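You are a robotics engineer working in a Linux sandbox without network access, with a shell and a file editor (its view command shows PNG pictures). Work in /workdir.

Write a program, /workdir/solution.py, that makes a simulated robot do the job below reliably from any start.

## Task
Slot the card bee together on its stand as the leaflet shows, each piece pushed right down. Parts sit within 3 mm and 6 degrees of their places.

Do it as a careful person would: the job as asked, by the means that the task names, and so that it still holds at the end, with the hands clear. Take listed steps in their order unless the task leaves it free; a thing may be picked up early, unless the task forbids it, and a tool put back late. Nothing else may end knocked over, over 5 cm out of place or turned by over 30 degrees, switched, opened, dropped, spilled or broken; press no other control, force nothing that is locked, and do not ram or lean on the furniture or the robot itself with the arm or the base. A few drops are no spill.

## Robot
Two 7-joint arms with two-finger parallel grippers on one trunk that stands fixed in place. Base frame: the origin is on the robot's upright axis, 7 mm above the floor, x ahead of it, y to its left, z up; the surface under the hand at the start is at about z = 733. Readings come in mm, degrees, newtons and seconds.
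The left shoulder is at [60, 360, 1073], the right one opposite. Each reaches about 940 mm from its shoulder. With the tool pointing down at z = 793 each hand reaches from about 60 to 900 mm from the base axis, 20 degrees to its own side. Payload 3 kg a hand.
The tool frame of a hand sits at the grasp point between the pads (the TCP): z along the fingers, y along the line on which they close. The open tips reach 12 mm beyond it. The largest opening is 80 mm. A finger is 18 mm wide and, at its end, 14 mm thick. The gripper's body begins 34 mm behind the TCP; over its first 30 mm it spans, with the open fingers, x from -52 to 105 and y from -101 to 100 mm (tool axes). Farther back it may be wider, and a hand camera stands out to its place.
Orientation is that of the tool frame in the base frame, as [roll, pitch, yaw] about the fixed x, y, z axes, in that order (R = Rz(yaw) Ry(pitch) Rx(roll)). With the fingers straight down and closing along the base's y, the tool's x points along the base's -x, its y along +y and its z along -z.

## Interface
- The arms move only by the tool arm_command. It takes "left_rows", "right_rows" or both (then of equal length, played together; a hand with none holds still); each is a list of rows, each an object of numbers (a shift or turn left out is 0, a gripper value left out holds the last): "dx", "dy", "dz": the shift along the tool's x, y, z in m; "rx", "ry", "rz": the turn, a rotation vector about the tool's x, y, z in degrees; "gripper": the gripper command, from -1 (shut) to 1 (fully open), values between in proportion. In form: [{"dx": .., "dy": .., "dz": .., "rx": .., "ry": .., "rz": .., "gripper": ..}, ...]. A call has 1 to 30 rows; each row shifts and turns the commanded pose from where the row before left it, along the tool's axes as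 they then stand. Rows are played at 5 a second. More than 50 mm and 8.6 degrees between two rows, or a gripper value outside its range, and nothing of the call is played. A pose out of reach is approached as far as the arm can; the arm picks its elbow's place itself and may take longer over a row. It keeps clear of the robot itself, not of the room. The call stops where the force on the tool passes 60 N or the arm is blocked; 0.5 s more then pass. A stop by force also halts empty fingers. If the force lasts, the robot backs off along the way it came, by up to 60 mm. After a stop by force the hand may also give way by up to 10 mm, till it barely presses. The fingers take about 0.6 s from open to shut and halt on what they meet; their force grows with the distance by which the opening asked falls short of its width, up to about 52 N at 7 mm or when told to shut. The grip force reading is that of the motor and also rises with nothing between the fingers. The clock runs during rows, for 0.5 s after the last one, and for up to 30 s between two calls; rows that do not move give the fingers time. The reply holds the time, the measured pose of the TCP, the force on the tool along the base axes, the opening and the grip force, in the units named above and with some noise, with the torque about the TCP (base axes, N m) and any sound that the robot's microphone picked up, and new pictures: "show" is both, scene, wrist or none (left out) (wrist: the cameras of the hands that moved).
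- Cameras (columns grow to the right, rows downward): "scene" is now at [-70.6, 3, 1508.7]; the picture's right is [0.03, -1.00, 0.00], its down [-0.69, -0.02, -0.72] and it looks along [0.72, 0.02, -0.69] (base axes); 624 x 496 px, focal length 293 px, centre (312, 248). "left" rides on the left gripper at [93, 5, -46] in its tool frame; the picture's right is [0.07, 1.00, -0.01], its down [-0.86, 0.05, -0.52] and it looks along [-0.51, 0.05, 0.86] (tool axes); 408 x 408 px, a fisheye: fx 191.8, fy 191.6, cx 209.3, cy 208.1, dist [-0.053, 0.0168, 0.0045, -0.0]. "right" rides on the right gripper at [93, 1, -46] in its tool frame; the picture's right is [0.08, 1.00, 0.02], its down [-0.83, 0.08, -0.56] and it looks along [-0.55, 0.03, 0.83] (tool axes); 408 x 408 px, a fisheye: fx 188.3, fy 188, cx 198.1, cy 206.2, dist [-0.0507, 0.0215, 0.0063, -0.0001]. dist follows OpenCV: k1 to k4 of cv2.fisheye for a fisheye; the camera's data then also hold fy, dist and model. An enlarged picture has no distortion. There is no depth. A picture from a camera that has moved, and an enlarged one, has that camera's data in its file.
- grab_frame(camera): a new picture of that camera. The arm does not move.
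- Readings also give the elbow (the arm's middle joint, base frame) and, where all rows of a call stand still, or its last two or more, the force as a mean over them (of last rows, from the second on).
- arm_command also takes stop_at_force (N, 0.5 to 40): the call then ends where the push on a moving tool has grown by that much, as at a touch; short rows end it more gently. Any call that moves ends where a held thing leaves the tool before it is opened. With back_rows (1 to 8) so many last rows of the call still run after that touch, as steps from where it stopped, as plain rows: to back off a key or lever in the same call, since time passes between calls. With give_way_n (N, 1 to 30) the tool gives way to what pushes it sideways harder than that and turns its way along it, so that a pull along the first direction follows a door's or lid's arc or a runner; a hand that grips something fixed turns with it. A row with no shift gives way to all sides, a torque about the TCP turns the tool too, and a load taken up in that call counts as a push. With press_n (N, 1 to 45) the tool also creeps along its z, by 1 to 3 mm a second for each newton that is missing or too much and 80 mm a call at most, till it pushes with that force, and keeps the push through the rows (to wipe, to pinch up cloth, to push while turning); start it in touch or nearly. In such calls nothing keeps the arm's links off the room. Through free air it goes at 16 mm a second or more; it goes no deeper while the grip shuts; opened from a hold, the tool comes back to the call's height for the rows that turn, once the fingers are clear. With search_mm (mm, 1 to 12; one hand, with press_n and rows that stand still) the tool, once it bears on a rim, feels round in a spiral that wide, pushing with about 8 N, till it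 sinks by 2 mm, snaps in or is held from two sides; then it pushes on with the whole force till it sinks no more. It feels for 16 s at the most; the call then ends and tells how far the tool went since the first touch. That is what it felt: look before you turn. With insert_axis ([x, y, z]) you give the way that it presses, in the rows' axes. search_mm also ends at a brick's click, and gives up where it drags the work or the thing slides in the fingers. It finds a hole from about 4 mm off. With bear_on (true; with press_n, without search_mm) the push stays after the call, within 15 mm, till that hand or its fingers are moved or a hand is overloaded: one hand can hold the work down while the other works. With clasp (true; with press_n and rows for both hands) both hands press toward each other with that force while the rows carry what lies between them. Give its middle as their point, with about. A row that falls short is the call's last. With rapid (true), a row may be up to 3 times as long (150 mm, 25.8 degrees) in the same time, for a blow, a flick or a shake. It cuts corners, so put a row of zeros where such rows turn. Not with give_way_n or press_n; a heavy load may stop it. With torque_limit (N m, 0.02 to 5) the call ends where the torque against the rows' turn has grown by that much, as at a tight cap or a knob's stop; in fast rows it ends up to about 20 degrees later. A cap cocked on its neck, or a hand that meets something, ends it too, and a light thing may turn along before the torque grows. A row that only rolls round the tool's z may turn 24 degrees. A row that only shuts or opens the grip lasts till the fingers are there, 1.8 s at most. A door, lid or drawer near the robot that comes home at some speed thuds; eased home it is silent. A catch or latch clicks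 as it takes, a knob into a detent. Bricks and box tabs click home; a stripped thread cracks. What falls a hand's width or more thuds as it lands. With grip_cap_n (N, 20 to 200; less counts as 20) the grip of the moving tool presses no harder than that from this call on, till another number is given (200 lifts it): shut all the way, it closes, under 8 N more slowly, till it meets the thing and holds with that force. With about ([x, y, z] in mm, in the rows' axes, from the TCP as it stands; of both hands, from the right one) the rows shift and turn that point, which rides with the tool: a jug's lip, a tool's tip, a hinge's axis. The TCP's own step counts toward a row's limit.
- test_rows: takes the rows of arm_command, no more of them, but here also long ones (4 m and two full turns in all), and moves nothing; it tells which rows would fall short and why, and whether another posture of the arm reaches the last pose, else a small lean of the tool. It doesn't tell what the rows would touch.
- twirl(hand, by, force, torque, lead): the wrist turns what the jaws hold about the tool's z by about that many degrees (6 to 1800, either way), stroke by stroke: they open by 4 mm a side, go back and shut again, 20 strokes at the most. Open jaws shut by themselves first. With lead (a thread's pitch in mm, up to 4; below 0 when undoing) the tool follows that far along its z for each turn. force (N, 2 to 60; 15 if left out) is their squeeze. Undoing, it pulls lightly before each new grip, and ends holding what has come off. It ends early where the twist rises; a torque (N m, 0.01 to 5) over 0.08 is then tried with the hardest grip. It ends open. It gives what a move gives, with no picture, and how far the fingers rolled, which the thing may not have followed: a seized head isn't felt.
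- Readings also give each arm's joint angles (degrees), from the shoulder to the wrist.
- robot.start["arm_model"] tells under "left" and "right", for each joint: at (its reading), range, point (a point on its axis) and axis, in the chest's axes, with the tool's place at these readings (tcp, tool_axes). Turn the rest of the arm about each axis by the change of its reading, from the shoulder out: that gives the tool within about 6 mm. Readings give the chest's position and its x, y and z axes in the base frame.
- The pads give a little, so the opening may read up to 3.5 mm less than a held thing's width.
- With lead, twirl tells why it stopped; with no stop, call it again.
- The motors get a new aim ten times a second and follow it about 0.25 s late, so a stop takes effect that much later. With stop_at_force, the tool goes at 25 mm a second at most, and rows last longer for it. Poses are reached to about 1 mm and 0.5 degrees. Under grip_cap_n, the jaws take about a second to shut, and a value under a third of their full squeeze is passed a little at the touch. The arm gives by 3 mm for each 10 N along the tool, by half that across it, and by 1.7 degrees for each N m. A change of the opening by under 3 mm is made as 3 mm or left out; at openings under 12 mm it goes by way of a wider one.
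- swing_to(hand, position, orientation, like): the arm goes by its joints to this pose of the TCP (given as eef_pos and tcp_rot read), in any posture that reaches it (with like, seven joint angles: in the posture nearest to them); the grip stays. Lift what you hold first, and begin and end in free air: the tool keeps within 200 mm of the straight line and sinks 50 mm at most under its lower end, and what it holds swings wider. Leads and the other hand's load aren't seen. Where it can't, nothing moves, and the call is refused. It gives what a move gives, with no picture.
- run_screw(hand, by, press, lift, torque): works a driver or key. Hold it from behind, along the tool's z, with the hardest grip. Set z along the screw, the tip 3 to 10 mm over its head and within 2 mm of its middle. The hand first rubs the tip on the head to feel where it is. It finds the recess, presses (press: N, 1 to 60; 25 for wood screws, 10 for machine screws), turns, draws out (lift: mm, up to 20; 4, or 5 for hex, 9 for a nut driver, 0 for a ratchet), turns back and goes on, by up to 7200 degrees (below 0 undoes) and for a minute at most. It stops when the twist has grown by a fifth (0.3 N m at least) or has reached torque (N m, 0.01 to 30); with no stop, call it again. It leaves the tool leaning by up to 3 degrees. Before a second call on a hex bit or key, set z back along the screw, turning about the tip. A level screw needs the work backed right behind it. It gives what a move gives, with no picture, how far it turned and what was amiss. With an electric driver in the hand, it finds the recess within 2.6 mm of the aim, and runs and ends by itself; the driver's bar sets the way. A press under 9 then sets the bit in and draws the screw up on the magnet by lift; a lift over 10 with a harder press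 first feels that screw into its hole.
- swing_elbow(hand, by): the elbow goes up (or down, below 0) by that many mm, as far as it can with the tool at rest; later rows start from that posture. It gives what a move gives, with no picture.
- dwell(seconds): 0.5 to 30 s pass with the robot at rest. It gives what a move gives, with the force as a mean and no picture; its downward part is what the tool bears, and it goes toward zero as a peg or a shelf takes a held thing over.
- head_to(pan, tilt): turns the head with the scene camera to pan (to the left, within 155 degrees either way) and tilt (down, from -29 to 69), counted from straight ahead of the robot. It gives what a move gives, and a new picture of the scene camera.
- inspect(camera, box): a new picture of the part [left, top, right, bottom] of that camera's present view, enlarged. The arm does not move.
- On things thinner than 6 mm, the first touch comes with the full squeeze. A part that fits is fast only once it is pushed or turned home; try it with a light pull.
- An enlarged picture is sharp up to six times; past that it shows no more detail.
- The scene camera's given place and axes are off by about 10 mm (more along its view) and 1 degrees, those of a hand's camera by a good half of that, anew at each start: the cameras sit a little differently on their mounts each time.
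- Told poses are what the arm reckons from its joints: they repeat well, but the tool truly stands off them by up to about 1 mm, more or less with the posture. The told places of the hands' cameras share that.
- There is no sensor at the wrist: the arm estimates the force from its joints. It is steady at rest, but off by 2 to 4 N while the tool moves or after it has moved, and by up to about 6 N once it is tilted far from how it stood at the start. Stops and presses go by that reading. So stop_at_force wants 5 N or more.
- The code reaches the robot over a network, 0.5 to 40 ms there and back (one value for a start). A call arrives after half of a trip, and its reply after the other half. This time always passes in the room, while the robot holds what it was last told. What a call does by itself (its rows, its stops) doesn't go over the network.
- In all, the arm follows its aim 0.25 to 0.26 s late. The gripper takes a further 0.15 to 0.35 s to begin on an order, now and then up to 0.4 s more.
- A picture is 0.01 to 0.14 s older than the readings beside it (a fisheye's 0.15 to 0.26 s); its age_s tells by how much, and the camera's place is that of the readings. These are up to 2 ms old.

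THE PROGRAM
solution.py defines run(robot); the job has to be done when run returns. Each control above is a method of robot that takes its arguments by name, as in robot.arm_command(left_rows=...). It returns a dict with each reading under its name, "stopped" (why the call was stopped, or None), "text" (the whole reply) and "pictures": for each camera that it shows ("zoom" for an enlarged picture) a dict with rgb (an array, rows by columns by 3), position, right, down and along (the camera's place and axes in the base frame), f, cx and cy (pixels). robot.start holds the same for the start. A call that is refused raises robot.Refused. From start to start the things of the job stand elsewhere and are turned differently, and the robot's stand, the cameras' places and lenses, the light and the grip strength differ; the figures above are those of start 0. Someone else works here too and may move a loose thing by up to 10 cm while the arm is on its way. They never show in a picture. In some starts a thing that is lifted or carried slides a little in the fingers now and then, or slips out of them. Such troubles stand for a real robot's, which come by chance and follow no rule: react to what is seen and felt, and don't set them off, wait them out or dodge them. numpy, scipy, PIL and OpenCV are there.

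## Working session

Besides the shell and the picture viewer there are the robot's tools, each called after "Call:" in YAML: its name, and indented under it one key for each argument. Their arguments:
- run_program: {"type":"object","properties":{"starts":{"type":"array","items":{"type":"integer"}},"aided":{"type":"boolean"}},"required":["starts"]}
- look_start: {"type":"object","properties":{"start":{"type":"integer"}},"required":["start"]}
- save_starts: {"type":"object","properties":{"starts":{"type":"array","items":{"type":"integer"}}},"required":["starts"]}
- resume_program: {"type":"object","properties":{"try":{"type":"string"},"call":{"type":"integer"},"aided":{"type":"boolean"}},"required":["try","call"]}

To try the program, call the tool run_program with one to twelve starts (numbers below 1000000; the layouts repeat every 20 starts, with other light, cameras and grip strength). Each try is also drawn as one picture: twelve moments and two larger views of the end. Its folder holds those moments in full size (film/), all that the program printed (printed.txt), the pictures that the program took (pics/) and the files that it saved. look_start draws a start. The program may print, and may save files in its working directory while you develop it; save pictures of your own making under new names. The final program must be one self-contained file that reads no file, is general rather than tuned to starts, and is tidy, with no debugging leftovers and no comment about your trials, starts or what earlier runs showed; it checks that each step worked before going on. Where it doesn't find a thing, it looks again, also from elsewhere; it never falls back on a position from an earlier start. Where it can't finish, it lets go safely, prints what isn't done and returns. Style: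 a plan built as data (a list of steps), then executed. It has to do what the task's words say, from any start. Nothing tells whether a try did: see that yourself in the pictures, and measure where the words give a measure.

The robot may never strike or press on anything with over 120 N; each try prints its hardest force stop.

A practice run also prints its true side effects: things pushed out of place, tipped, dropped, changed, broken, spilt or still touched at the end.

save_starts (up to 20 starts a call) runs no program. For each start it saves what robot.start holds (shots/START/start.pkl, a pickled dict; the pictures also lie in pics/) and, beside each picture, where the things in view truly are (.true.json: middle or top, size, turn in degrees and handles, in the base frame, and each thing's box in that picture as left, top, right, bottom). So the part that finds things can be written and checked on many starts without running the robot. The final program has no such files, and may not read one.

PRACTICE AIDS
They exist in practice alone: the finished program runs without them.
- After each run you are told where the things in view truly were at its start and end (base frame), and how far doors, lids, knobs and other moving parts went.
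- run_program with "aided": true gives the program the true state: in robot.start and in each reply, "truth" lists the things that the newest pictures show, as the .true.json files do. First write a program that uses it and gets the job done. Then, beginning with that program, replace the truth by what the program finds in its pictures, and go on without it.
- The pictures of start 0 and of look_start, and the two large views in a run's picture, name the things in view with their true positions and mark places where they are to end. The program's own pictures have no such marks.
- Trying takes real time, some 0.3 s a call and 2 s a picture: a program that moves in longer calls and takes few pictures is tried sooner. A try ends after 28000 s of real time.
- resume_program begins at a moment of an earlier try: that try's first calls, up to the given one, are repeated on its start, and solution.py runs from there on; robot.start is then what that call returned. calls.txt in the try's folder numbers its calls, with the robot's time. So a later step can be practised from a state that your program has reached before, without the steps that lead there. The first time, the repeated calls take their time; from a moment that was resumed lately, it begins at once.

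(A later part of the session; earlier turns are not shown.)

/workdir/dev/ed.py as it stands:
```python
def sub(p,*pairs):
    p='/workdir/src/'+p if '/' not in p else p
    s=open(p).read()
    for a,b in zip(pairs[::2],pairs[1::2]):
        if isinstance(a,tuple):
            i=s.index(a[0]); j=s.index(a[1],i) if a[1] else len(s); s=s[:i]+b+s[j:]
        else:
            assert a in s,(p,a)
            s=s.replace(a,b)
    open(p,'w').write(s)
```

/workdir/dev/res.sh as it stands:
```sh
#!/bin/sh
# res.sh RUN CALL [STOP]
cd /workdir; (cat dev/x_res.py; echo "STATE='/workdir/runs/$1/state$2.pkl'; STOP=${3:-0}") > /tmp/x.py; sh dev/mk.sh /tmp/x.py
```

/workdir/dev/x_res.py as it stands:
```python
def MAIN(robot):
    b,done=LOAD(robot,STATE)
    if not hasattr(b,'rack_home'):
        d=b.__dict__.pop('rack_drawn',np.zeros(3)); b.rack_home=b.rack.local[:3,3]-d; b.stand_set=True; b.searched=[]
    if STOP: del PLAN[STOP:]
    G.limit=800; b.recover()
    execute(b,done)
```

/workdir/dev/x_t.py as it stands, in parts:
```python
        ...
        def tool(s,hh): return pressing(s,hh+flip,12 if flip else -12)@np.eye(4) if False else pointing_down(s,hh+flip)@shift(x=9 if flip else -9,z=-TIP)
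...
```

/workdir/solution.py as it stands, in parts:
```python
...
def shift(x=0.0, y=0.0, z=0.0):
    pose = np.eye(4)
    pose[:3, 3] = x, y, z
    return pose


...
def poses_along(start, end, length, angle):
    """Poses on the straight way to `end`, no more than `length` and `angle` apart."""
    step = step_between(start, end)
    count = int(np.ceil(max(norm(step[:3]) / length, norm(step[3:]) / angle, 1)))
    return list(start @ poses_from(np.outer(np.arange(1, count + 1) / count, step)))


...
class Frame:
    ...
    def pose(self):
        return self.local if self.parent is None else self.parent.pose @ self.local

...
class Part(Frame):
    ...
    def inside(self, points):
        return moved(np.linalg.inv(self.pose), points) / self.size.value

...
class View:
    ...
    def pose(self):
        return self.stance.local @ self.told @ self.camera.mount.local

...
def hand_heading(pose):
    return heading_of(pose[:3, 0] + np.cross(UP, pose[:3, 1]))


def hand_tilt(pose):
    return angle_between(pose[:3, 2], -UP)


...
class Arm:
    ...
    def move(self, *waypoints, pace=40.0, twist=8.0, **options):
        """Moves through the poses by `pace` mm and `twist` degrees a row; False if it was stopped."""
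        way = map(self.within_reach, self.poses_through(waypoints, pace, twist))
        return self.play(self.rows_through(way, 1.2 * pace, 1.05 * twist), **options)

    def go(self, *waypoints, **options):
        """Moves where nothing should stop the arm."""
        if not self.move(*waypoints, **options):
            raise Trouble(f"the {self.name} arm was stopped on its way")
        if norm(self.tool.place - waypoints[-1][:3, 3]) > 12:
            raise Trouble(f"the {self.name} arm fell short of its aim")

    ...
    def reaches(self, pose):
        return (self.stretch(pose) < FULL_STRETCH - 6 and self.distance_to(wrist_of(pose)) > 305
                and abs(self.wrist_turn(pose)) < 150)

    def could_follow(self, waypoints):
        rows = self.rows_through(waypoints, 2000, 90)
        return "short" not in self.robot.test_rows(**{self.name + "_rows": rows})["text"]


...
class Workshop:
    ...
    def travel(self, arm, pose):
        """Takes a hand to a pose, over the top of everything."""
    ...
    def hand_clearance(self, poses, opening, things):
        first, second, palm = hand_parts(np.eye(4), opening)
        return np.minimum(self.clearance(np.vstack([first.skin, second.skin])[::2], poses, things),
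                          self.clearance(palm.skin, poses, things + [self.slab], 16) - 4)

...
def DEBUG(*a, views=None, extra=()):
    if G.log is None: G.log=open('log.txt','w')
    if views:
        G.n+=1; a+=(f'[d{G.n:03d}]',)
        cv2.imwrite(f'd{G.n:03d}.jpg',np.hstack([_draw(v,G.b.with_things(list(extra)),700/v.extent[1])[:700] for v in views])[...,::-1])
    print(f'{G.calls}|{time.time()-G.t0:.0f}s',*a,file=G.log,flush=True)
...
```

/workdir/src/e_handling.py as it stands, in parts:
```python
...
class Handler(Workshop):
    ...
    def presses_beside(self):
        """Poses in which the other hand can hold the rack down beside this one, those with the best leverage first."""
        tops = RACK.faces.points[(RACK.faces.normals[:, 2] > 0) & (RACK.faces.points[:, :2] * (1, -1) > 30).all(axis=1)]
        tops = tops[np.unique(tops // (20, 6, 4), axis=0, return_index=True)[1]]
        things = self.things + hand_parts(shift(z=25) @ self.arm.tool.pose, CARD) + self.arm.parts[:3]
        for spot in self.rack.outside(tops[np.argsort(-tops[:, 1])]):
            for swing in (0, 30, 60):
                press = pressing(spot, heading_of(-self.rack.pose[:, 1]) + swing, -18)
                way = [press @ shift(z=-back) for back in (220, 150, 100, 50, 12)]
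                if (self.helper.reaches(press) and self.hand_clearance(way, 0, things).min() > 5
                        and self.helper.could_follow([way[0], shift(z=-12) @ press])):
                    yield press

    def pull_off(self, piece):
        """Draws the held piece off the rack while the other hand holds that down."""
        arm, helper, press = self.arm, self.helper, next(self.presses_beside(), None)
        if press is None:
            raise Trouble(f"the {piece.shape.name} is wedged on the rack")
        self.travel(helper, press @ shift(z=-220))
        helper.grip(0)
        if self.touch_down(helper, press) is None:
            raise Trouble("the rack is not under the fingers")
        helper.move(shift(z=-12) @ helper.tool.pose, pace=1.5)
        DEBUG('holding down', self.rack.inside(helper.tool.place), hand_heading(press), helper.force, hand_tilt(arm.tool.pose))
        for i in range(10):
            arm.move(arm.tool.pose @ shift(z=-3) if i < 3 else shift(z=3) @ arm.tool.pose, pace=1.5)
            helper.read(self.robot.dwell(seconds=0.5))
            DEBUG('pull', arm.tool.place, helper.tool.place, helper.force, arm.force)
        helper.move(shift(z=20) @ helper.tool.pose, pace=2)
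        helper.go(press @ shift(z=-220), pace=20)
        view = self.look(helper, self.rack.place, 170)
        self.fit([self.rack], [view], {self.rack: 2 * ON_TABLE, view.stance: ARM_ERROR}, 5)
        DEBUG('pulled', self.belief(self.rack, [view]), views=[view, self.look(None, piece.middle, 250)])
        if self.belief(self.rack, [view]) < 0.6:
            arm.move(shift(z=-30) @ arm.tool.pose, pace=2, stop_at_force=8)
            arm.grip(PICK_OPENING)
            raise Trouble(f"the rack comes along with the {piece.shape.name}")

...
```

Call:
resume_program:
  try: "039_start415"
  call: 308

```text
start 415: the program ran to its end; ended at 493 s after 46 calls; force stops 0; side effects: bee feelers is still touched; picture: runs/041_start415/film.png
truly, at the start (base frame, mm): bee stand middle [677.0, -206.0, 752.0], turned -94.0 degrees; card bee body middle [778.0, 146.0, 787.0], turned -73.0 degrees; small black card disc middle [594.0, 182.0, 769.0], turned 108.0 degrees; yellow card disc middle [622.0, 111.0, 775.0], turned 111.0 degrees; large black card disc middle [608.0, 140.0, 779.0], turned 108.0 degrees; yellow card disc middle [650.0, 13.0, 775.0], turned 108.0 degrees; small black card disc middle [636.0, 56.0, 769.0], turned 108.0 degrees; card wing middle [691.0, 194.0, 784.0], turned -72.0 degrees; card wing middle [718.0, 114.0, 784.0], turned -72.0 degrees; card feeler piece middle [744.0, -1.0, 775.0], turned 107.0 degrees; bee parts rack middle [685.0, 103.0, 748.0], turned -72.0 degrees
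truly, at the end (base frame, mm): bee stand middle [561.0, -121.0, 752.0], turned -65.0 degrees; card bee body middle [560.0, -120.0, 793.0], turned -65.0 degrees; small black card disc middle [546.0, -89.0, 812.0], turned 114.0 degrees; yellow card disc middle [556.0, -110.0, 813.0], turned 115.0 degrees; large black card disc middle [566.0, -132.0, 813.0], turned 115.0 degrees; yellow card disc middle [576.0, -153.0, 813.0], turned -65.0 degrees; small black card disc middle [585.0, -175.0, 812.0], turned 115.0 degrees; card wing middle [657.0, 356.0, 784.0], turned -73.0 degrees; card wing middle [681.0, 276.0, 784.0], turned -73.0 degrees; card feeler piece middle [705.0, 160.0, 803.0], turned 108.0 degrees; bee parts rack middle [644.0, 264.0, 748.0], turned -73.0 degrees; bee leaflet middle [978.0, -175.0, 869.0], turned -87.0 degrees
.limit: raise SystemError('call limit')
                        ^^^^^^^^^^^^^^^^^^^^^^^^^^^^^^^
SystemError: call limit
```

```bash
cd /workdir && cut -c1-200 runs/041_start415/log.txt | grep -E "pull|holding|!"
```

```text
15|25s   ! arm_command {} right hand out of reach, approached as far as the arm can: row 15 (row 15: the arm would meet the other arm; short by 3.0 mm and 0.0 degrees) right joints allow a turn about 
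16|27s   ! arm_command {} right hand out of reach, approached as far as the arm can: row 1 (row 1: the arm would meet the other arm; short by 4.0 mm and 0.0 degrees) right joints allow a turn about th
19|46s   ! arm_command {'stop_at_force': 6} right joints allow a turn about the tool's z of: [110.0, -260.0] stopped in row 14 (right hand): the force on the tool changed by as much as was asked; the 
20|55s holding down [101.  -22.5  21.5] -162.0103294299658 [-5.7 -7.2 20.2] 25.300738443698915
22|62s pull [724.4 167.5 798.8] [654.6 163.1 758.3] [-4.9 -6.4 19.7] [ 3.1  1.2 -3.7]
24|71s pull [725.  168.  799.5] [655.3 163.5 758.5] [-2.8 -5.  19.4] [  0.9   0.8 -12.6]
26|79s pull [725.9 168.  801.9] [656.1 163.8 759.2] [-0.9 -4.4 19.7] [  0.7   0.1 -15.8]
28|87s pull [726.2 168.3 804.5] [656.3 163.8 760. ] [-0.4 -4.5 20.8] [ -1.4   1.2 -15.9]
30|94s pull [726.3 168.1 807.4] [656.8 164.1 761.2] [-0.5 -4.2 22. ] [ -1.    0.3 -16.6]
32|100s pull [726.3 168.2 809.9] [656.9 164.  762.2] [-1.2 -4.6 23.4] [  0.3   0.1 -17.3]
34|107s pull [726.  168.3 812.7] [657.  164.  763.2] [-1.3 -5.  24.9] [  0.8  -0.1 -19. ]
36|117s pull [727.1 167.8 820.6] [655.5 163.8 758.5] [-1.6 -3.5 18. ] [ 3.1 -0.7  0.4]
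38|128s pull [727.4 168.3 824.3] [655.5 163.8 758.5] [-1.7 -3.6 18.1] [ 3.  -1.8  1.1]
40|135s pull [727.8 168.  827.4] [655.5 163.8 758.5] [-1.7 -3.5 18.1] [ 1.3 -1.4  0.6]
45|150s pulled 0.863611 [d002]
```

```bash
cd /workdir && python - <<'E'
import sys; sys.path.insert(0,'dev')
from ed import sub
sub('e_handling.py',("        helper.move(shift(z=-12) @ helper.tool.pose","        helper.go(press @ shift(z=-220), pace=20)"),
"""        helper.move(shift(z=-18) @ helper.tool.pose, pace=1.5)  # the arm gives: this presses with about 30 N
        DEBUG('holding down', self.rack.inside(helper.tool.place), hand_heading(press), helper.force, hand_tilt(arm.tool.pose))
        taut = arm.tool.pose @ shift(z=-5)
        arm.move(taut, shift(z=28) @ taut, pace=1, stop_at_force=35)
        DEBUG('pull', arm.tool.place - taut[:3, 3], arm.force)
        helper.move(shift(z=26) @ helper.tool.pose, pace=2)
""")
E
sed -n '/def pull_off/,/def best_hold/p' src/e_handling.py; sh dev/res.sh 039_start415 308 10 && sed -i 's/G.limit=800; b.recover()/G.limit=100/' solution.py
```

```text
    def pull_off(self, piece):
        """Draws the held piece off the rack while the other hand holds that down."""
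        arm, helper, press = self.arm, self.helper, next(self.presses_beside(), None)
        if press is None:
            raise Trouble(f"the {piece.shape.name} is wedged on the rack")
        self.travel(helper, press @ shift(z=-220))
        helper.grip(0)
        if self.touch_down(helper, press) is None:
            raise Trouble("the rack is not under the fingers")
        helper.move(shift(z=-18) @ helper.tool.pose, pace=1.5)  # the arm gives: this presses with about 30 N
        DEBUG('holding down', self.rack.inside(helper.tool.place), hand_heading(press), helper.force, hand_tilt(arm.tool.pose))
        taut = arm.tool.pose @ shift(z=-5)
        arm.move(taut, shift(z=28) @ taut, pace=1, stop_at_force=35)
        DEBUG('pull', arm.tool.place - taut[:3, 3], arm.force)
        helper.move(shift(z=26) @ helper.tool.pose, pace=2)
        helper.go(press @ shift(z=-220), pace=20)
        view = self.look(helper, self.rack.place, 170)
        self.fit([self.rack], [view], {self.rack: 2 * ON_TABLE, view.stance: ARM_ERROR}, 5)
        DEBUG('pulled', self.belief(self.rack, [view]), views=[view, self.look(None, piece.middle, 250)])
        if self.belief(self.rack, [view]) < 0.6:
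            arm.move(shift(z=-30) @ arm.tool.pose, pace=2, stop_at_force=8)
            arm.grip(PICK_OPENING)
            raise Trouble(f"the rack comes along with the {piece.shape.name}")

    def best_hold(self, piece, seats):
```

Call:
resume_program:
  try: "039_start415"
  call: 308

```text
start 415: the program ran to its end; ended at 520 s after 58 calls; force stops 0; side effects: none; picture: runs/042_start415/film.png
truly, at the start (base frame, mm): bee stand middle [677.0, -206.0, 752.0], turned -94.0 degrees; card bee body middle [778.0, 146.0, 787.0], turned -73.0 degrees; small black card disc middle [594.0, 182.0, 769.0], turned 108.0 degrees; yellow card disc middle [622.0, 111.0, 775.0], turned 111.0 degrees; large black card disc middle [608.0, 140.0, 779.0], turned 108.0 degrees; yellow card disc middle [650.0, 13.0, 775.0], turned 108.0 degrees; small black card disc middle [636.0, 56.0, 769.0], turned 108.0 degrees; card wing middle [691.0, 194.0, 784.0], turned -72.0 degrees; card wing middle [718.0, 114.0, 784.0], turned -72.0 degrees; card feeler piece middle [744.0, -1.0, 775.0], turned 107.0 degrees; bee parts rack middle [685.0, 103.0, 748.0], turned -72.0 degrees
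truly, at the end (base frame, mm): bee stand middle [561.0, -122.0, 752.0], turned -65.0 degrees; card bee body middle [561.0, -122.0, 793.0], turned -66.0 degrees; small black card disc middle [547.0, -90.0, 812.0], turned 114.0 degrees; yellow card disc middle [556.0, -112.0, 813.0], turned 115.0 degrees; large black card disc middle [566.0, -133.0, 813.0], turned 114.0 degrees; yellow card disc middle [576.0, -155.0, 813.0], turned -66.0 degrees; small black card disc middle [586.0, -176.0, 812.0], turned 114.0 degrees; card wing middle [657.0, 356.0, 784.0], turned -73.0 degrees; card wing middle [678.0, 275.0, 784.0], turned -73.0 degrees; card feeler piece middle [530.0, -54.0, 841.0], turned -66.0 degrees; bee parts rack middle [645.0, 264.0, 748.0], turned -73.0 degrees
```

```bash
cd /workdir && cut -c1-200 runs/042_start415/log.txt | grep -E "pull|holding|!|seated"
```

```text
15|18s   ! arm_command {} right hand out of reach, approached as far as the arm can: row 15 (row 15: the arm would meet the other arm; short by 6.0 mm and 1.0 degrees) right joints allow a turn about 
16|21s   ! arm_command {} right hand out of reach, approached as far as the arm can: row 1 (row 1: the arm would meet the other arm; short by 8.0 mm and 1.0 degrees) right joints allow a turn about th
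19|35s   ! arm_command {'stop_at_force': 6} right joints allow a turn about the tool's z of: [110.0, -260.0] stopped in row 13 (right hand): the force on the tool changed by as much as was asked; the 
20|44s holding down [ 99.2 -22.1  22.2] -161.9945020487184 [-10.7  -8.6  29.2] 24.80075543617056
22|70s pull [ 1.2  0.6 31. ] [1.4 0.9 1.4]
27|86s pulled 0.86986196 [d002]
58|143s seated [-0.  -0.6  0.1  0.3  0.1 -0.3] False [0.86, 0.77, 0.86, 0.89, 0.89, 0.9, 0.87, 0.92] [d006]
```

```bash
cd /workdir && cat src/d_scene.py | head -270
```

```text
# ---------------------------------------------------------------------------- keeping track of the work

ON_TABLE = np.array([1, 1, 0, 0, 0, 0.5])
IN_PLANE = np.array([1, 0, 1, 0, 1.5, 0])
ANYHOW = np.array([1, 1, 1, 2.5, 2.5, 2.5])
PLAY = np.array([0.4, 0.4, 0.4, 1.0, 1.0, 2.0])
ARM_ERROR = np.array([0.7, 0.7, 0.7, 0, 0, 0])
MOUNT_ERROR = np.array([4, 4, 6, 0.4, 0.4, 0.4])
SEEN, SURE = 0.5, 0.7
PAD_GIVE = 0.9


def table_poses(xs, ys, headings):
    x, y, heading = np.array(list(itertools.product(xs, ys, headings)), float).T
    return poses_from(np.c_[x, y, np.zeros((len(x), 3)), heading])


def scatter(pose, ranges, count):
    """Poses spread evenly round a pose, by up to so much along and about its axes."""
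    return pose @ poses_from(np.random.default_rng(1).uniform(-1, 1, (count, 6)) * ranges)


def fares(spots, toll):
    """The cost of going straight from each spot to each other one; `toll` prices each mm by its place."""
    return 20 + norm(spots[:, None] - spots) * toll(np.linspace(spots[:, None], spots[None], 16)).mean(axis=0)


class Workshop:
    """The robot's cameras and its picture of where everything is."""

    def __init__(self, robot):
        self.robot = robot
        self.arm, self.helper = self.arms = Arm(robot, "left"), Arm(robot, "right")
        self.cameras = {owner: Camera() for owner in (*self.arms, None)}
        self.scene_lens = robot.start["pictures"]["scene"]
        self.size = Size()
        self.table = Frame(local=shift(z=738))
        self.slab = Part(SLAB, parent=self.table)
        self.rack, self.stand = (Part(shape, self.size, self.table) for shape in (RACK, STAND))
        self.pieces = [Part(shape, self.size, self.rack) for shape, *_ in STOCK]
        self.things, self.searched = [], []
        self.rack_home = None
        self.swerves = itertools.cycle((0, 25, -25, 12, -12))
        self.variety = np.random.default_rng(0)

    def with_things(self, parts):
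        return self.things + [part for part in parts if part not in self.things]

    def others(self, part):
        return [thing for thing in self.things if not thing.rides_on(part)]

    def riders(self, part):
        return [thing for thing in self.things if thing.rides_on(part)]

    @property
    def held(self):
        return next((piece for piece in self.pieces if piece.parent is self.arm.tool), None)

    @property
    def bay(self):
        """The working arm's free place on the table: the left corner, or for the right arm the middle."""
        along = -150 if self.arm.side > 0 else self.slab.inside((400, 100, 0))[1]
        return self.slab.outside((140 if self.arm.side > 0 else 90, along, 0))

    # -- looking

    def look(self, arm, target, radius):
        """An enlarged picture of what lies within `radius` of the target; without an arm, from the head."""
        if arm and arm.swaying:
            arm.play([{}])
        lens = arm.lens if arm else self.scene_lens
        pose = (arm.tool.pose @ arm.camera_in_tool if arm else camera_pose(lens)) @ self.cameras[arm].mount.local
        local = moved(np.linalg.inv(pose), target)
        extent = np.array(lens["rgb"].shape[1::-1])
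        half = extent * np.clip(lens["f"] * np.arctan(radius / norm(local)) / extent[1], 1 / 12, 0.3)
        centre = np.clip(pixels_of(lens, local), half, extent - half)
        box = np.rint(np.r_[centre - half, centre + half]).astype(int).tolist()
        picture = self.robot.inspect(camera=arm.name if arm else "scene", box=box)["pictures"]["zoom"]
        hands = [part for one in self.arms for part in one.parts if one is not arm or part.shape is FINGER]
        return View(picture, self.cameras[arm], hands, self.things, self.table_spots())

    def table_spots(self):
        spots = (self.table.pose @ table_poses(range(250, 850, 10), range(-600, 800, 10), [0]))[:, :3, 3]
        return spots[self.inland(spots) > 10]

    def travel(self, arm, pose):
        """Takes a hand to a pose, over the top of everything."""
        height = max(self.table.place[2] + 235, min(arm.tool.place[2], pose[2, 3]))
        up, over = (shift(z=max(0, height - end[2, 3])) @ end for end in (arm.tool.pose, pose))
        if arm.move(up, over):
            arm.straighten(over)
        if norm(arm.tool.place - over[:3, 3]) > 25:
            raise Trouble(f"the {arm.name} arm did not get to its aim")
        arm.go(over, pose)

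    def park(self, arm):
        """Takes a hand out of the way; one that may hold something stays over the table."""
        laden = arm is self.arm and arm.opening < 60
        pose = pointing_down(self.bay + 235 * UP if laden else (500, 620 * arm.side, 1000), 180)
        if np.abs(step_between(arm.tool.pose, pose)).max() > 10:
            self.travel(arm, pose)

    def park_both(self):
        self.park(self.helper)
        self.park(self.arm)

    def touch_down(self, arm, pose):
        """Lowers the finger tips gently through a pose; returns how far above it they met something, or None."""
        arm.go(pose @ shift(z=-30), shift(z=10) @ pose, pace=15)
        untouched = arm.move(shift(z=-9) @ pose, pace=1.2, stop_at_force=6)
        return None if untouched else arm.tool.place[2] - pose[2, 3]

    def lookout(self, arm, target, heading, distance, slope=1.4, lean=0):
        """The tool pose from which the hand's camera looks down on the target from `heading`."""
        eye = target + distance * unit(towards(heading) + slope * UP)
        return pointing_down(eye, heading) @ turn("y", lean) @ shift(*-arm.camera_in_tool[:3, 3])

    def look_from(self, arm, target, heading, distance, radius):
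        self.travel(arm, self.lookout(arm, target, heading, distance))
        return self.look(arm, target, radius)

    def look_round(self, target, radius):
        """Views of a place from the head, and from two sides by the nearer hand."""
        arm = self.helper if self.held else min(self.arms, key=lambda arm: arm.distance_to(target))
        headings = [heading for heading in range(60, 301, 10) if arm.reaches(self.lookout(arm, target, heading, 320))]
        views, middle = [self.look(None, target, radius)], 180 + next(self.swerves)
        for wish in (middle + 40 * arm.side, middle - 40 * arm.side)[:len(headings)]:
            views.append(self.look_from(arm, target, min(headings, key=lambda one: abs(one - wish)), 320, radius))
        self.park(arm)
        return views

    # -- fitting

    def fit(self, parts, views, free, reach, tries=200):
        fit(list(itertools.product(parts, views)), free, self.with_things(parts), reach, tries)

    def belief(self, part, views):
        """From 0 to 1: how well the views bear out the part's edges and colours, and if a loose piece can rest so."""
        things = self.with_things([part])
        belief = agreement(part, views, things) * min(1.0, colour_share(part, views, things) / 0.75)
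        if part in self.pieces and part.parent is self.table and (part.shape is not BODY or part.pose[2, 2] < 0.9):
            gap = self.clearance(part.skin, [np.eye(4)], self.others(part) + [self.slab])[0]
            belief *= np.interp(gap, (-7, -2.5, 4, 10), (0.3, 1, 1, 0.7))
        return belief

    def try_poses(self, part, views, poses, spread, tries=400):
        """Fits the part from each pose and keeps the best result; returns the belief in it."""
        results = []
        for pose in poses:
            part.put(pose, part.parent)
            self.fit([part], views, {part: np.multiply(spread, 0.6)}, 1.5 * max(spread[:3]), tries)
            results.append((self.belief(part, views), part.local))
        belief, part.local = max(results, key=lambda result: result[0])
        return belief

    def evidence_for(self, part, views):
        return [Evidence(view, part, self.others(part) + [self.slab] * (part in self.pieces)) for view in views]

    def find(self, part, views, guesses, spread, count=3):
        """Leaves the part where it is or puts it near a guess, as the views bear out best; returns the belief in it."""
        poses = search(part, self.evidence_for(part, views), guesses, spread, count)
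        return self.try_poses(part, views, [part.pose, *poses], spread)

    def find_turn(self, piece, views, spread):
        """Tries a disc every way round in its plane, since only its slots and its flat tell."""
        angles = range(0, 360, 15) if piece.shape in (LARGE_DISC, YELLOW_DISC, SMALL_DISC) else (0, -12, 12)
        self.try_poses(piece, views, [piece.pose @ turn("y", angle) for angle in angles], spread + (0, 0, 0, 0, 5, 0), 40)
        return self.try_poses(piece, views, [piece.pose], spread)

    # -- the first survey

    def sight_pads(self, arm):
        """Learns how a hand's camera sits from its pictures of the finger pads."""
        mount, sights, results = self.cameras[arm].mount, [], []
        for opening, aims in ((12, [0]), (80, [-45, 45])):
            arm.grip(opening)
            arm.play([{}])
            pads = [Part(PAD, local=finger.pose) for finger in arm.parts[:2]]
            for aim in moved(arm.tool.pose, [(4, y, 0) for y in aims]):
                view = self.look(arm, aim, 27)
                view.hands = pads
                sights += [(pad, view) for pad in pads if norm(pad.middle - aim) < 27]
        for guess in itertools.product((-5, 5), range(-14, 15, 4), (-14, 0, 14)):
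            mount.local = shift(*guess)
            for share in (0.7, 0.3):
                fit(sights, {mount: share * MOUNT_ERROR}, [], 12 * share, 100)
            results.append((np.mean([agreement(pad, [view], []) for pad, view in sights]), mount.local))
        merit, mount.local = max(results, key=lambda result: result[0])
        DEBUG('pads', arm.name, step_between(np.eye(4), mount.local), sorted(round(r[0], 2) for r in results)[::-1][:24:3])
        if merit < 0.35:
            raise Trouble(f"the {arm.name} hand's camera does not make out its fingers")
        return sights

    def spot_rack_and_stand(self):
        """Finds both roughly, in one wide picture of the table."""
        view = self.look(None, moved(self.table.pose, (620, -40, 0)), 480)
        for part, headings in ((self.rack, range(-140, -39, 10)), (self.stand, range(-170, 0, 20))):
            guesses = self.table.pose @ table_poses(range(420, 880, 15), range(-520, 520, 15), headings)
            part.put(search(part, self.evidence_for(part, [view]), guesses, 10 * ON_TABLE, 1)[0], self.table)
            if colour_share(part, [view], self.things) < 0.4:
                raise Trouble(f"the {part.shape.name} was not found")
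            self.things.append(part)
        if self.stand.pose[1, 0] > 0:  # the stand is the same from both ends; the tail goes right, as in the leaflet
            self.stand.local = self.stand.local @ turn("z", 180)
        return view

    def measure_stand(self, views):
        """Fits the stand, and with it the table's height and the size of the kit."""
        guesses = scatter(self.stand.pose, (50, 40, 16, 0, 0, 15), 20000)
        evidence = [Evidence(view, self.stand, []) for view in views]
        pose = search(self.stand, evidence, guesses, (4, 4, 4, 0, 0, 3), 1)[0]
        self.table.local = shift(z=pose[2, 3])
        self.stand.put(pose, self.table)
        for share in (1.0, 0.3):
            self.fit([self.stand], views, {self.stand: 3 * share * ON_TABLE, self.table: (0, 0, 4 * share, 0, 0, 0),
                                           self.size: 0.05 * share, **{view.stance: 2 * ARM_ERROR for view in views}},
                     12 * share, 2000)
        if self.belief(self.stand, views) < SEEN:
            raise Trouble("the stand was not found")

    def align_scene_camera(self, wide, views, spotted):
        """Learns how the scene camera sits from the rack and the stand, which the hands have measured."""
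        mount = self.cameras[None].mount
        error = (self.rack.place + self.stand.place) / 2 - spotted
        mount.local = mount.local @ shift(*error @ wide.pose[:3, :3])
        self.fit([self.rack, self.stand], [wide], {mount: (6, 6, 25, 0, 0, 1.2)}, 30, 3000)
        self.fit([self.rack, self.stand], views, {mount: (10, 10, 10, 0.6, 0.6, 0.6)}, 10, 300)

    def find_standing(self, piece, views):
        """Fits a piece that stands upright in or beside its holder; returns the belief in it."""
        shape, x, y, _, across = STOCK[self.pieces.index(piece)]
        foot = shape.skin[shape.skin[:, 2] < shape.low[2] + 1].mean(axis=0)
        holder = self.rack.pose @ shift(*np.multiply((x, y, 8), self.size.value)) @ turn("z", 90 * across)
        guesses = holder @ table_poses((-7, 7), (-13, -8, 0, 8, 13), (-9, 9)) @ shift(*-foot * self.size.value)
        self.try_poses(piece, views, guesses, (6, 4, 0.5, 1, 1, 8), 200)
        return self.try_poses(piece, views, [piece.pose], (2.5, 2.5, 0.5, 2, 1, 4))

    def find_table_edge(self, view, ends, inward, slides, turns=(0,)):
        """Slides the table's outline till the line between `ends` lies where the top first gives way."""
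        steps = np.array([[*np.multiply(inward, slide), 0, 0, angle] for slide in slides for angle in turns])
        poses, line = self.slab.pose @ poses_from(steps), np.linspace(*ends, 40)
        inner, outer = (swept(poses, line + np.multiply(inward, offset)) for offset in (3, -3))
        seen = view.shows(outer.reshape(-1, 3), self.things + view.hands).reshape(len(poses), -1)
        inner, outer = view.pixels(inner), view.pixels(outer)
        change = norm(np.log((sample(view.image, inner) + 1) / (sample(view.image, outer) + 1)))
        merit = (np.minimum(change, 0.12) * seen * (view.colour_at(TABLE, inner) > 0.45)).sum(1) / (seen.sum(1) + 4)
        plain = merit > 0.75 * merit.max()
        depth = steps[:, :3] @ inward
        self.slab.put(poses[np.argmax(merit * (depth > depth[plain].max() - 6))], self.table)

    def find_table(self, front_view, side_view):
        self.slab.local = np.eye(4)
        self.find_table_edge(front_view, ((0, -250, 0), (0, 250, 0)), (1, 0, 0), range(150, 480, 2),
                             np.arange(-15, 15, 0.25))
        self.find_table_edge(side_view, ((20, 0, 0), (600, 0, 0)), (0, -1, 0), range(-1000, -400, 2))

    def fit_all(self, sights, hand_views, height_spread):
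        """Fits the things, their size and the cameras' mounts together."""
        for view in hand_views:
            view.stance.local = np.eye(4)
        fit(sights, {self.table: (0, 0, height_spread, 0, 0, 0), self.size: 0.01,
                     **{thing: (1, 1, 1, 1, 0.5, 1) if thing in self.pieces else ON_TABLE for thing in self.things},
                     **{camera.mount: MOUNT_ERROR / 2 for camera in self.cameras.values()},
                     **{view.stance: ARM_ERROR for view in hand_views}}, self.things, 4, 1)

    def feel_table(self):
        """Measures the table's height by a light touch near the rack."""
        spots = self.table_spots()
```

```bash
cd /workdir && cat src/d_scene.py | tail -n +271
```

```text
        spots = spots[(self.inland(spots) > 50) & (self.off_work(spots) > 130) & (self.arm.distance_to(spots) > 350)]
        if len(spots):
            pose = pressing(spots[np.argmin(norm(spots - self.rack.outside((-80, -120, 0))))], 180, 0)
            self.travel(self.arm, pose @ shift(z=-100))
            height = self.touch_down(self.arm, pose)
            DEBUG('felt', height)
            if height is not None:
                self.table.local = shift(z=height + PAD_GIVE) @ self.table.local

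    def survey(self):
        """Finds the table, the rack, the stand and the pieces, and learns how the cameras sit."""
        left, right = self.arms
        self.things, self.size.value, swerve = [], 1.0, next(self.swerves)
        self.cameras = {owner: Camera() for owner in self.cameras}
        self.slab.local = shift(390, 600)
        self.park_both()
        self.scene_lens = self.robot.head_to(pan=0, tilt=48)["pictures"]["scene"]
        wide = self.spot_rack_and_stand()
        spotted = (self.rack.place + self.stand.place) / 2
        rack_aim, stand_aim = self.rack.place + 30 * UP, self.stand.place + 15 * UP
        scene_views = [self.look(None, rack_aim, 170), self.look(None, stand_aim, 100)]
        table_views = [self.look(None, moved(self.table.pose, aim), 260) for aim in ((320, 0, 0), (560, 720, 0))]
        pad_sights = self.sight_pads(left) + self.sight_pads(right)
        rack_views = [self.look_from(left, rack_aim, 145 + swerve / 2, 350, 210)]
        self.park(left)
        rack_views.append(self.look_from(right, rack_aim, 220 + swerve / 2, 350, 210))
        stand_views = [self.look_from(right, stand_aim, heading + swerve, 310, 115) for heading in (170, 255)]

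        self.measure_stand(stand_views)
        self.find(self.rack, rack_views, scatter(self.rack.pose, (60, 60, 0, 0, 0, 60), 20000), 6 * ON_TABLE, 2)
        self.fit([self.rack], rack_views, {self.rack: 2 * ON_TABLE, self.size: 0.01,
                                           **{view.stance: 2 * ARM_ERROR for view in rack_views}}, 6, 500)
        self.align_scene_camera(wide, scene_views, spotted)
        rack_views.append(scene_views[0])
        for piece in self.pieces:
            if self.find_standing(piece, rack_views) > SEEN:
                self.things.append(piece)
        stock = self.things[2:]
        hand_views = rack_views[:2] + stand_views
        sights = [*pad_sights, *itertools.product([self.rack, self.stand], hand_views + scene_views),
                  *itertools.product(stock, rack_views)]
        self.fit_all(sights, hand_views, 2)
        self.find_table(*table_views)
        self.feel_table()
        self.fit_all(sights, hand_views, 0)
        DEBUG('survey', [round(self.belief(t, rack_views), 2) for t in self.things], views=table_views, extra=[self.slab])
        sights = [(self.rack, view) for view in rack_views] + [(self.stand, view) for view in stand_views + scene_views[1:]]
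        if min(self.belief(part, [view]) for part, view in sights) < 0.45:
            raise Trouble("the views of the rack and the stand do not agree")
        self.things = [thing for thing in self.things if thing not in stock or self.belief(thing, rack_views) > SEEN]
        self.rack_home = self.rack.local[:3, 3]
        for camera in self.cameras.values():
            camera.tint_range = (0.03, 0.06, 0.7)

    # -- finding things again

    def lose(self, piece):
        piece.put(piece.pose, self.table)
        self.things.remove(piece)

    def refind(self, base):
        """Finds the rack or the stand again, and checks which pieces are still in place on it."""
        riders, radius = self.riders(base), norm(base.shape.high) + 35
        view = self.look(None, base.place + 30 * UP, radius + 110)
        self.fit(riders, [view], {base: 4 * ON_TABLE}, 12, 600)
        if self.belief(base, [view]) < SURE:
            self.find(base, [view], scatter(base.pose, (140, 140, 0, 0, 0, 60), 20000), 8 * ON_TABLE, 2)
        views = self.look_round(base.place + 40 * UP, radius)
        self.fit(riders, views, {base: 3 * ON_TABLE, **{view.stance: 2 * ARM_ERROR for view in views}}, 8, 600)
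        pieces = [piece for piece in riders if piece is not base]
        poses = {piece: piece.pose for piece in pieces if piece.parent is base}
        self.fit([base], views, {base: 2 * ON_TABLE}, 6, 300)
        if self.belief(base, views) < SEEN:
            raise Trouble(f"the {base.shape.name} was not found again")
        for piece, pose in poses.items():
            piece.put(pose, base)
        if pieces:
            self.fit(pieces, views, {piece: PLAY for piece in pieces}, 2, 1)
        for piece in pieces:
            if self.belief(piece, views) < SURE and self.riders(piece) == [piece]:
                self.fit([piece], views, {piece: 3 * PLAY}, 6, 400)
        DEBUG('refind', base.shape.name, base.place, [round(self.belief(t, views), 2) for t in riders], views=views)
        for piece in [piece for piece in pieces if self.belief(piece, views) < (0.4 if base is self.stand else 0.62)]:
            self.lose(piece)
        return views

    def whereabouts(self, piece, views):
        """The places within reach where a lost piece may be, the likeliest first."""
        grid = moved(self.table.pose, np.moveaxis(np.mgrid[200:900:8, -800:900:8, 3:160:8], 0, -1))
        traces = traces_in(self.evidence_for(piece, views), grid)
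        odds = gaussian_filter(traces, (1.5, 1.5, 0.7)) - gaussian_filter(traces, (6, 6, 0.7))
        odds *= (self.inland(grid) > 0) & (np.minimum(*(arm.distance_to(grid) for arm in self.arms)) < REACH + 20)
        odds *= (grid[..., 2] < self.table.place[2] + 80) | (self.off_bee(grid) < 10)
        odds /= 1 + norm((grid - piece.middle)[..., :2]) / 300
        for place in self.searched:
            odds[norm(grid - place) < 50] /= 2
        while odds.max() > 0:
            place = grid[np.unravel_index(np.argmax(odds), odds.shape)]
            DEBUG('odds', place, round(odds.max(), 3))
            yield place
            odds[norm(grid - place) < 70] = 0

    def pin_down(self, piece, views, place):
        """Fits a piece that is somewhere about a place, however it lies; returns the belief in it."""
        radius, evidence = piece.shape.radius, self.evidence_for(piece, views)
        grid = scatter(shift(*place), (radius, radius, 50, 0, 0, 0), 60000)[:, :3, 3]
        weights = traces_in(evidence, grid) ** 2 + 1e-12
        middles = [scatter(shift(*np.average(grid, 0, weights)), (span, span, 8, 0, 0, 0), 12000) for span in (6, radius / 2)]
        spun, turned = scatter(np.eye(4), (0, 0, 0, 0, 0, 180), 3000), scatter(np.eye(4), (0, 0, 0, 150, 150, 150), 18000)
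        turns = np.vstack([turned[::2], spun @ turn("x", 90), spun @ turn("x", -90), turned[1::2]])
        anyhow = np.vstack([np.vstack(middles) @ turns, np.vstack(middles) @ turns[::-1]])
        sunk = scatter(shift(z=-40), (10, 10, 40, 0, 0, 0), 5000) @ scatter(piece.pose, (0, 0, 0, 12, 12, 12), 5000)
        guesses = np.vstack([sunk, anyhow @ shift(*-piece.shape.middle * self.size.value)])
        if self.find(piece, views, guesses, 4 * ANYHOW, 5) < SURE:
            self.try_poses(piece, views, [piece.pose, *shortlist(piece, evidence, guesses, 30)], 6 * ANYHOW, 200)
        return self.find_turn(piece, views, 2 * ANYHOW)

    def lay_flat(self, piece):
        """Puts the model of a piece flat on the table."""
        level = about(piece.middle, turn_onto(piece.upper_normal, UP))
        piece.put(shift(z=self.table.place[2] + CARD / 2 - piece.middle[2]) @ level @ piece.pose, self.table)

    def seek(self, piece, views):
        """Looks for a lost piece: by its colour in the views given, then closely at the likeliest places."""
        piece.put(piece.pose, self.table)
        last = piece.local
        for place in itertools.islice(self.whereabouts(piece, views), 3):
            close = self.look_round(place, piece.shape.radius + 55)
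            self.fit(self.things, close, {view.stance: 2 * ARM_ERROR for view in close}, 5)
            belief = self.pin_down(piece, close, place)
            DEBUG('seek', piece.shape.name, place, piece.middle, piece.upper_normal.round(2).tolist(), belief, views=close, extra=[piece])
            if belief > 0.6:
                piece.put(piece.pose, self.table if self.off_rack(piece.middle) > 0 else self.rack)
                if piece.skin[:, 2].max() < self.table.place[2] + 7.5:
                    self.lay_flat(piece)
                self.things.append(piece)
                return
            piece.local = last
            self.searched.append(place)

    def take_stock(self):
        """Finds everything again, since a mishap may have moved any of it."""
        self.park_both()
        if self.held:
            self.refind(self.stand)
            return
        self.arm.grip(80)
        self.park(self.arm)
        views = self.refind(self.stand) + self.refind(self.rack)
        for piece in self.pieces:
            if piece.parent is self.table and piece in self.things:
                self.lose(piece)
        lost = [piece for piece in self.pieces if piece not in self.things]
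        if lost:
            views += [self.look(None, moved(self.table.pose, (560, y, 0)), 340) for y in (400, -250)]
            views.append(self.look(self.arm, moved(self.table.pose, (480, 580, 0)), 400))
        for piece in lost:
            self.seek(piece, views)

    # -- room to move

    def clearance(self, points, poses, things, enough=12.0):
        """For each pose, the least distance from the things to the points when these are carried there."""
        least, points = np.full(len(poses), float(enough)), swept(poses, points)
        low, high = points.min(axis=(0, 1)), points.max(axis=(0, 1))
        for thing in things:
            if norm(np.clip(thing.middle, low, high) - thing.middle) > 1.2 * thing.shape.radius + enough:
                continue
            local = thing.inside(points)
            near = ((local > thing.shape.low - enough) & (local < thing.shape.high + enough)).all(axis=-1)
            np.minimum.at(least, np.nonzero(near)[0], thing.shape.distance(local[near]) * thing.size.value)
        return least

    def hand_clearance(self, poses, opening, things):
        first, second, palm = hand_parts(np.eye(4), opening)
        return np.minimum(self.clearance(np.vstack([first.skin, second.skin])[::2], poses, things),
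                          self.clearance(palm.skin, poses, things + [self.slab], 16) - 4)

    def is_clear(self, poses, load, things, needed):
        """At which of the tool poses the hand and the points of its load keep far enough from the things."""
        return ((self.clearance(load, poses, things) > needed)
                & (self.hand_clearance(poses, 2 * CARD, things) > np.maximum(needed - 1.5, 0)))

    def way_through(self, stops, load, things, toll, room):
        """The cheapest clear way from the first tool pose to the last by way of some others, or None.

        `load` holds points that go with the tool, `toll` prices the places that they pass, and
        `room` tells for each distance from the start how far they have to keep from the things."""
        stops = [stops[0], *filter(self.arm.reaches, stops[1:-1]), stops[-1]]

        def is_clear(poses):
            poses = np.array([self.arm.within_reach(pose) for pose in poses])
            return self.is_clear(poses, load, things, room(norm((poses - stops[0])[:, :3, 3])))

        turns = np.array([self.arm.wrist_turn(pose) for pose in stops])
        costs = fares(swept(stops, load).mean(axis=1), toll) + np.abs(turns[:, None] - turns) / 4
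        costs[:, ~is_clear(stops)] = 0
        passed = set()
        for _ in range(120):
            before = dijkstra(costs, indices=0, return_predecessors=True)[1]
            way = [len(stops) - 1]
            while way[0] > 0:
                way.insert(0, before[way[0]])
            if way[0] < 0:
                return None
            for first, last in itertools.pairwise(way):
                if (first, last) in passed or is_clear(self.arm.poses_between(stops[first], stops[last], 7, 4)).all():
                    passed.add((first, last))
                else:
                    costs[first, last] = 0
                    break
            else:
                return [stops[index] for index in way]
        return None

    def off_rack(self, points):
        """How far outside the rack's board the points lie, seen from above."""
        return outward(np.abs(self.rack.inside(points)[..., :2]) - BOARD.high[:2]) * self.size.value

    def off_bee(self, points):
        """How far outside the room taken by the stand and the bee the points lie, seen from above."""
        return outward(np.abs(self.stand.inside(points)[..., :2]) - (103, 45)) * self.size.value

    def off_work(self, points):
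        return np.minimum(self.off_rack(points), self.off_bee(points))

    def inland(self, points):
        """How far inside the table's front and left edges the points lie."""
        return (self.slab.inside(points)[..., :2] * (1, -1)).min(axis=-1)
```

```bash
cd /workdir && python - <<'E'
import sys; sys.path.insert(0,'dev')
from ed import sub
sub('e_handling.py',
'''        """Poses in which the other hand can hold the rack down beside this one, those with the best leverage first."""
''','''        """Where the other hand can come from and hold the rack down beside this one; the best leverage first."""
''',
("                way = [press @ shift(z=-back) for back in (220","    def pull_off"),
"""                aside = shift(*60 * self.rack.pose[:3, 0]) @ press @ shift(z=-220)
                way = [*poses_along(aside, press @ shift(z=-30), 50, 90), press @ shift(z=-12)]
                if (self.helper.reaches(press) and self.hand_clearance(way, 0, things).min() > 5
                        and self.helper.could_follow([aside, shift(z=-12) @ press])):
                    yield aside, press

""",
"""        arm, helper, press = self.arm, self.helper, next(self.presses_beside(), None)
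""","""        arm, helper = self.arms
        aside, press = next(self.presses_beside(), (None, None))
""",
"self.travel(helper, press @ shift(z=-220))","self.travel(helper, aside)",
"helper.go(press @ shift(z=-220), pace=20)","helper.go(press @ shift(z=-30), aside, pace=20)")
E
sed -n '/def presses_beside/,/def best_hold/p' src/e_handling.py | head -30; sh dev/res.sh 039_start415 308 10 && sed -i 's/G.limit=800; b.recover()/G.limit=100/' solution.py
```

```text
    def presses_beside(self):
        """Where the other hand can come from and hold the rack down beside this one; the best leverage first."""
        tops = RACK.faces.points[(RACK.faces.normals[:, 2] > 0) & (RACK.faces.points[:, :2] * (1, -1) > 30).all(axis=1)]
        tops = tops[np.unique(tops // (20, 6, 4), axis=0, return_index=True)[1]]
        things = self.things + hand_parts(shift(z=25) @ self.arm.tool.pose, CARD) + self.arm.parts[:3]
        for spot in self.rack.outside(tops[np.argsort(-tops[:, 1])]):
            for swing in (0, 30, 60):
                press = pressing(spot, heading_of(-self.rack.pose[:, 1]) + swing, -18)
                aside = shift(*60 * self.rack.pose[:3, 0]) @ press @ shift(z=-220)
                way = [*poses_along(aside, press @ shift(z=-30), 50, 90), press @ shift(z=-12)]
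                if (self.helper.reaches(press) and self.hand_clearance(way, 0, things).min() > 5
                        and self.helper.could_follow([aside, shift(z=-12) @ press])):
                    yield aside, press

    def pull_off(self, piece):
        """Draws the held piece off the rack while the other hand holds that down."""
        arm, helper = self.arms
        aside, press = next(self.presses_beside(), (None, None))
        if press is None:
            raise Trouble(f"the {piece.shape.name} is wedged on the rack")
        self.travel(helper, aside)
        helper.grip(0)
        if self.touch_down(helper, press) is None:
            raise Trouble("the rack is not under the fingers")
        helper.move(shift(z=-18) @ helper.tool.pose, pace=1.5)  # the arm gives: this presses with about 30 N
        DEBUG('holding down', self.rack.inside(helper.tool.place), hand_heading(press), helper.force, hand_tilt(arm.tool.pose))
        taut = arm.tool.pose @ shift(z=-5)
        arm.move(taut, shift(z=28) @ taut, pace=1, stop_at_force=35)
        DEBUG('pull', arm.tool.place - taut[:3, 3], arm.force)
        helper.move(shift(z=26) @ helper.tool.pose, pace=2)
```

Call:
resume_program:
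  try: "039_start415"
  call: 308

```text
start 415: the program ran to its end; ended at 592 s after 101 calls; force stops 1, the hardest at 92 N; side effects: bee feelers is still touched; picture: runs/043_start415/film.png
truly, at the start (base frame, mm): bee stand middle [677.0, -206.0, 752.0], turned -94.0 degrees; card bee body middle [778.0, 146.0, 787.0], turned -73.0 degrees; small black card disc middle [594.0, 182.0, 769.0], turned 108.0 degrees; yellow card disc middle [622.0, 111.0, 775.0], turned 111.0 degrees; large black card disc middle [608.0, 140.0, 779.0], turned 108.0 degrees; yellow card disc middle [650.0, 13.0, 775.0], turned 108.0 degrees; small black card disc middle [636.0, 56.0, 769.0], turned 108.0 degrees; card wing middle [691.0, 194.0, 784.0], turned -72.0 degrees; card wing middle [718.0, 114.0, 784.0], turned -72.0 degrees; card feeler piece middle [744.0, -1.0, 775.0], turned 107.0 degrees; bee parts rack middle [685.0, 103.0, 748.0], turned -72.0 degrees
truly, at the end (base frame, mm): bee stand middle [561.0, -121.0, 752.0], turned -65.0 degrees; card bee body middle [560.0, -120.0, 793.0], turned -65.0 degrees; small black card disc middle [546.0, -89.0, 812.0], turned 114.0 degrees; yellow card disc middle [556.0, -110.0, 813.0], turned 115.0 degrees; large black card disc middle [566.0, -132.0, 813.0], turned 115.0 degrees; yellow card disc middle [576.0, -153.0, 813.0], turned -65.0 degrees; small black card disc middle [585.0, -175.0, 812.0], turned 115.0 degrees; card wing middle [649.0, 355.0, 784.0], turned -73.0 degrees; card wing middle [682.0, 278.0, 784.0], turned -73.0 degrees; card feeler piece middle [704.0, 159.0, 808.0], turned 108.0 degrees; bee parts rack middle [645.0, 267.0, 748.0], turned -73.0 degrees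; bee leaflet middle [978.0, -175.0, 869.0], turned -87.0 degrees
feelers onto the head: the right arm fell short of its aim
feelers onto the head: the right arm did not get to its aim
.limit: raise SystemError('call limit')
                        ^^^^^^^^^^^^^^^^^^^^^^^^^^^^^^^
SystemError: call limit
```

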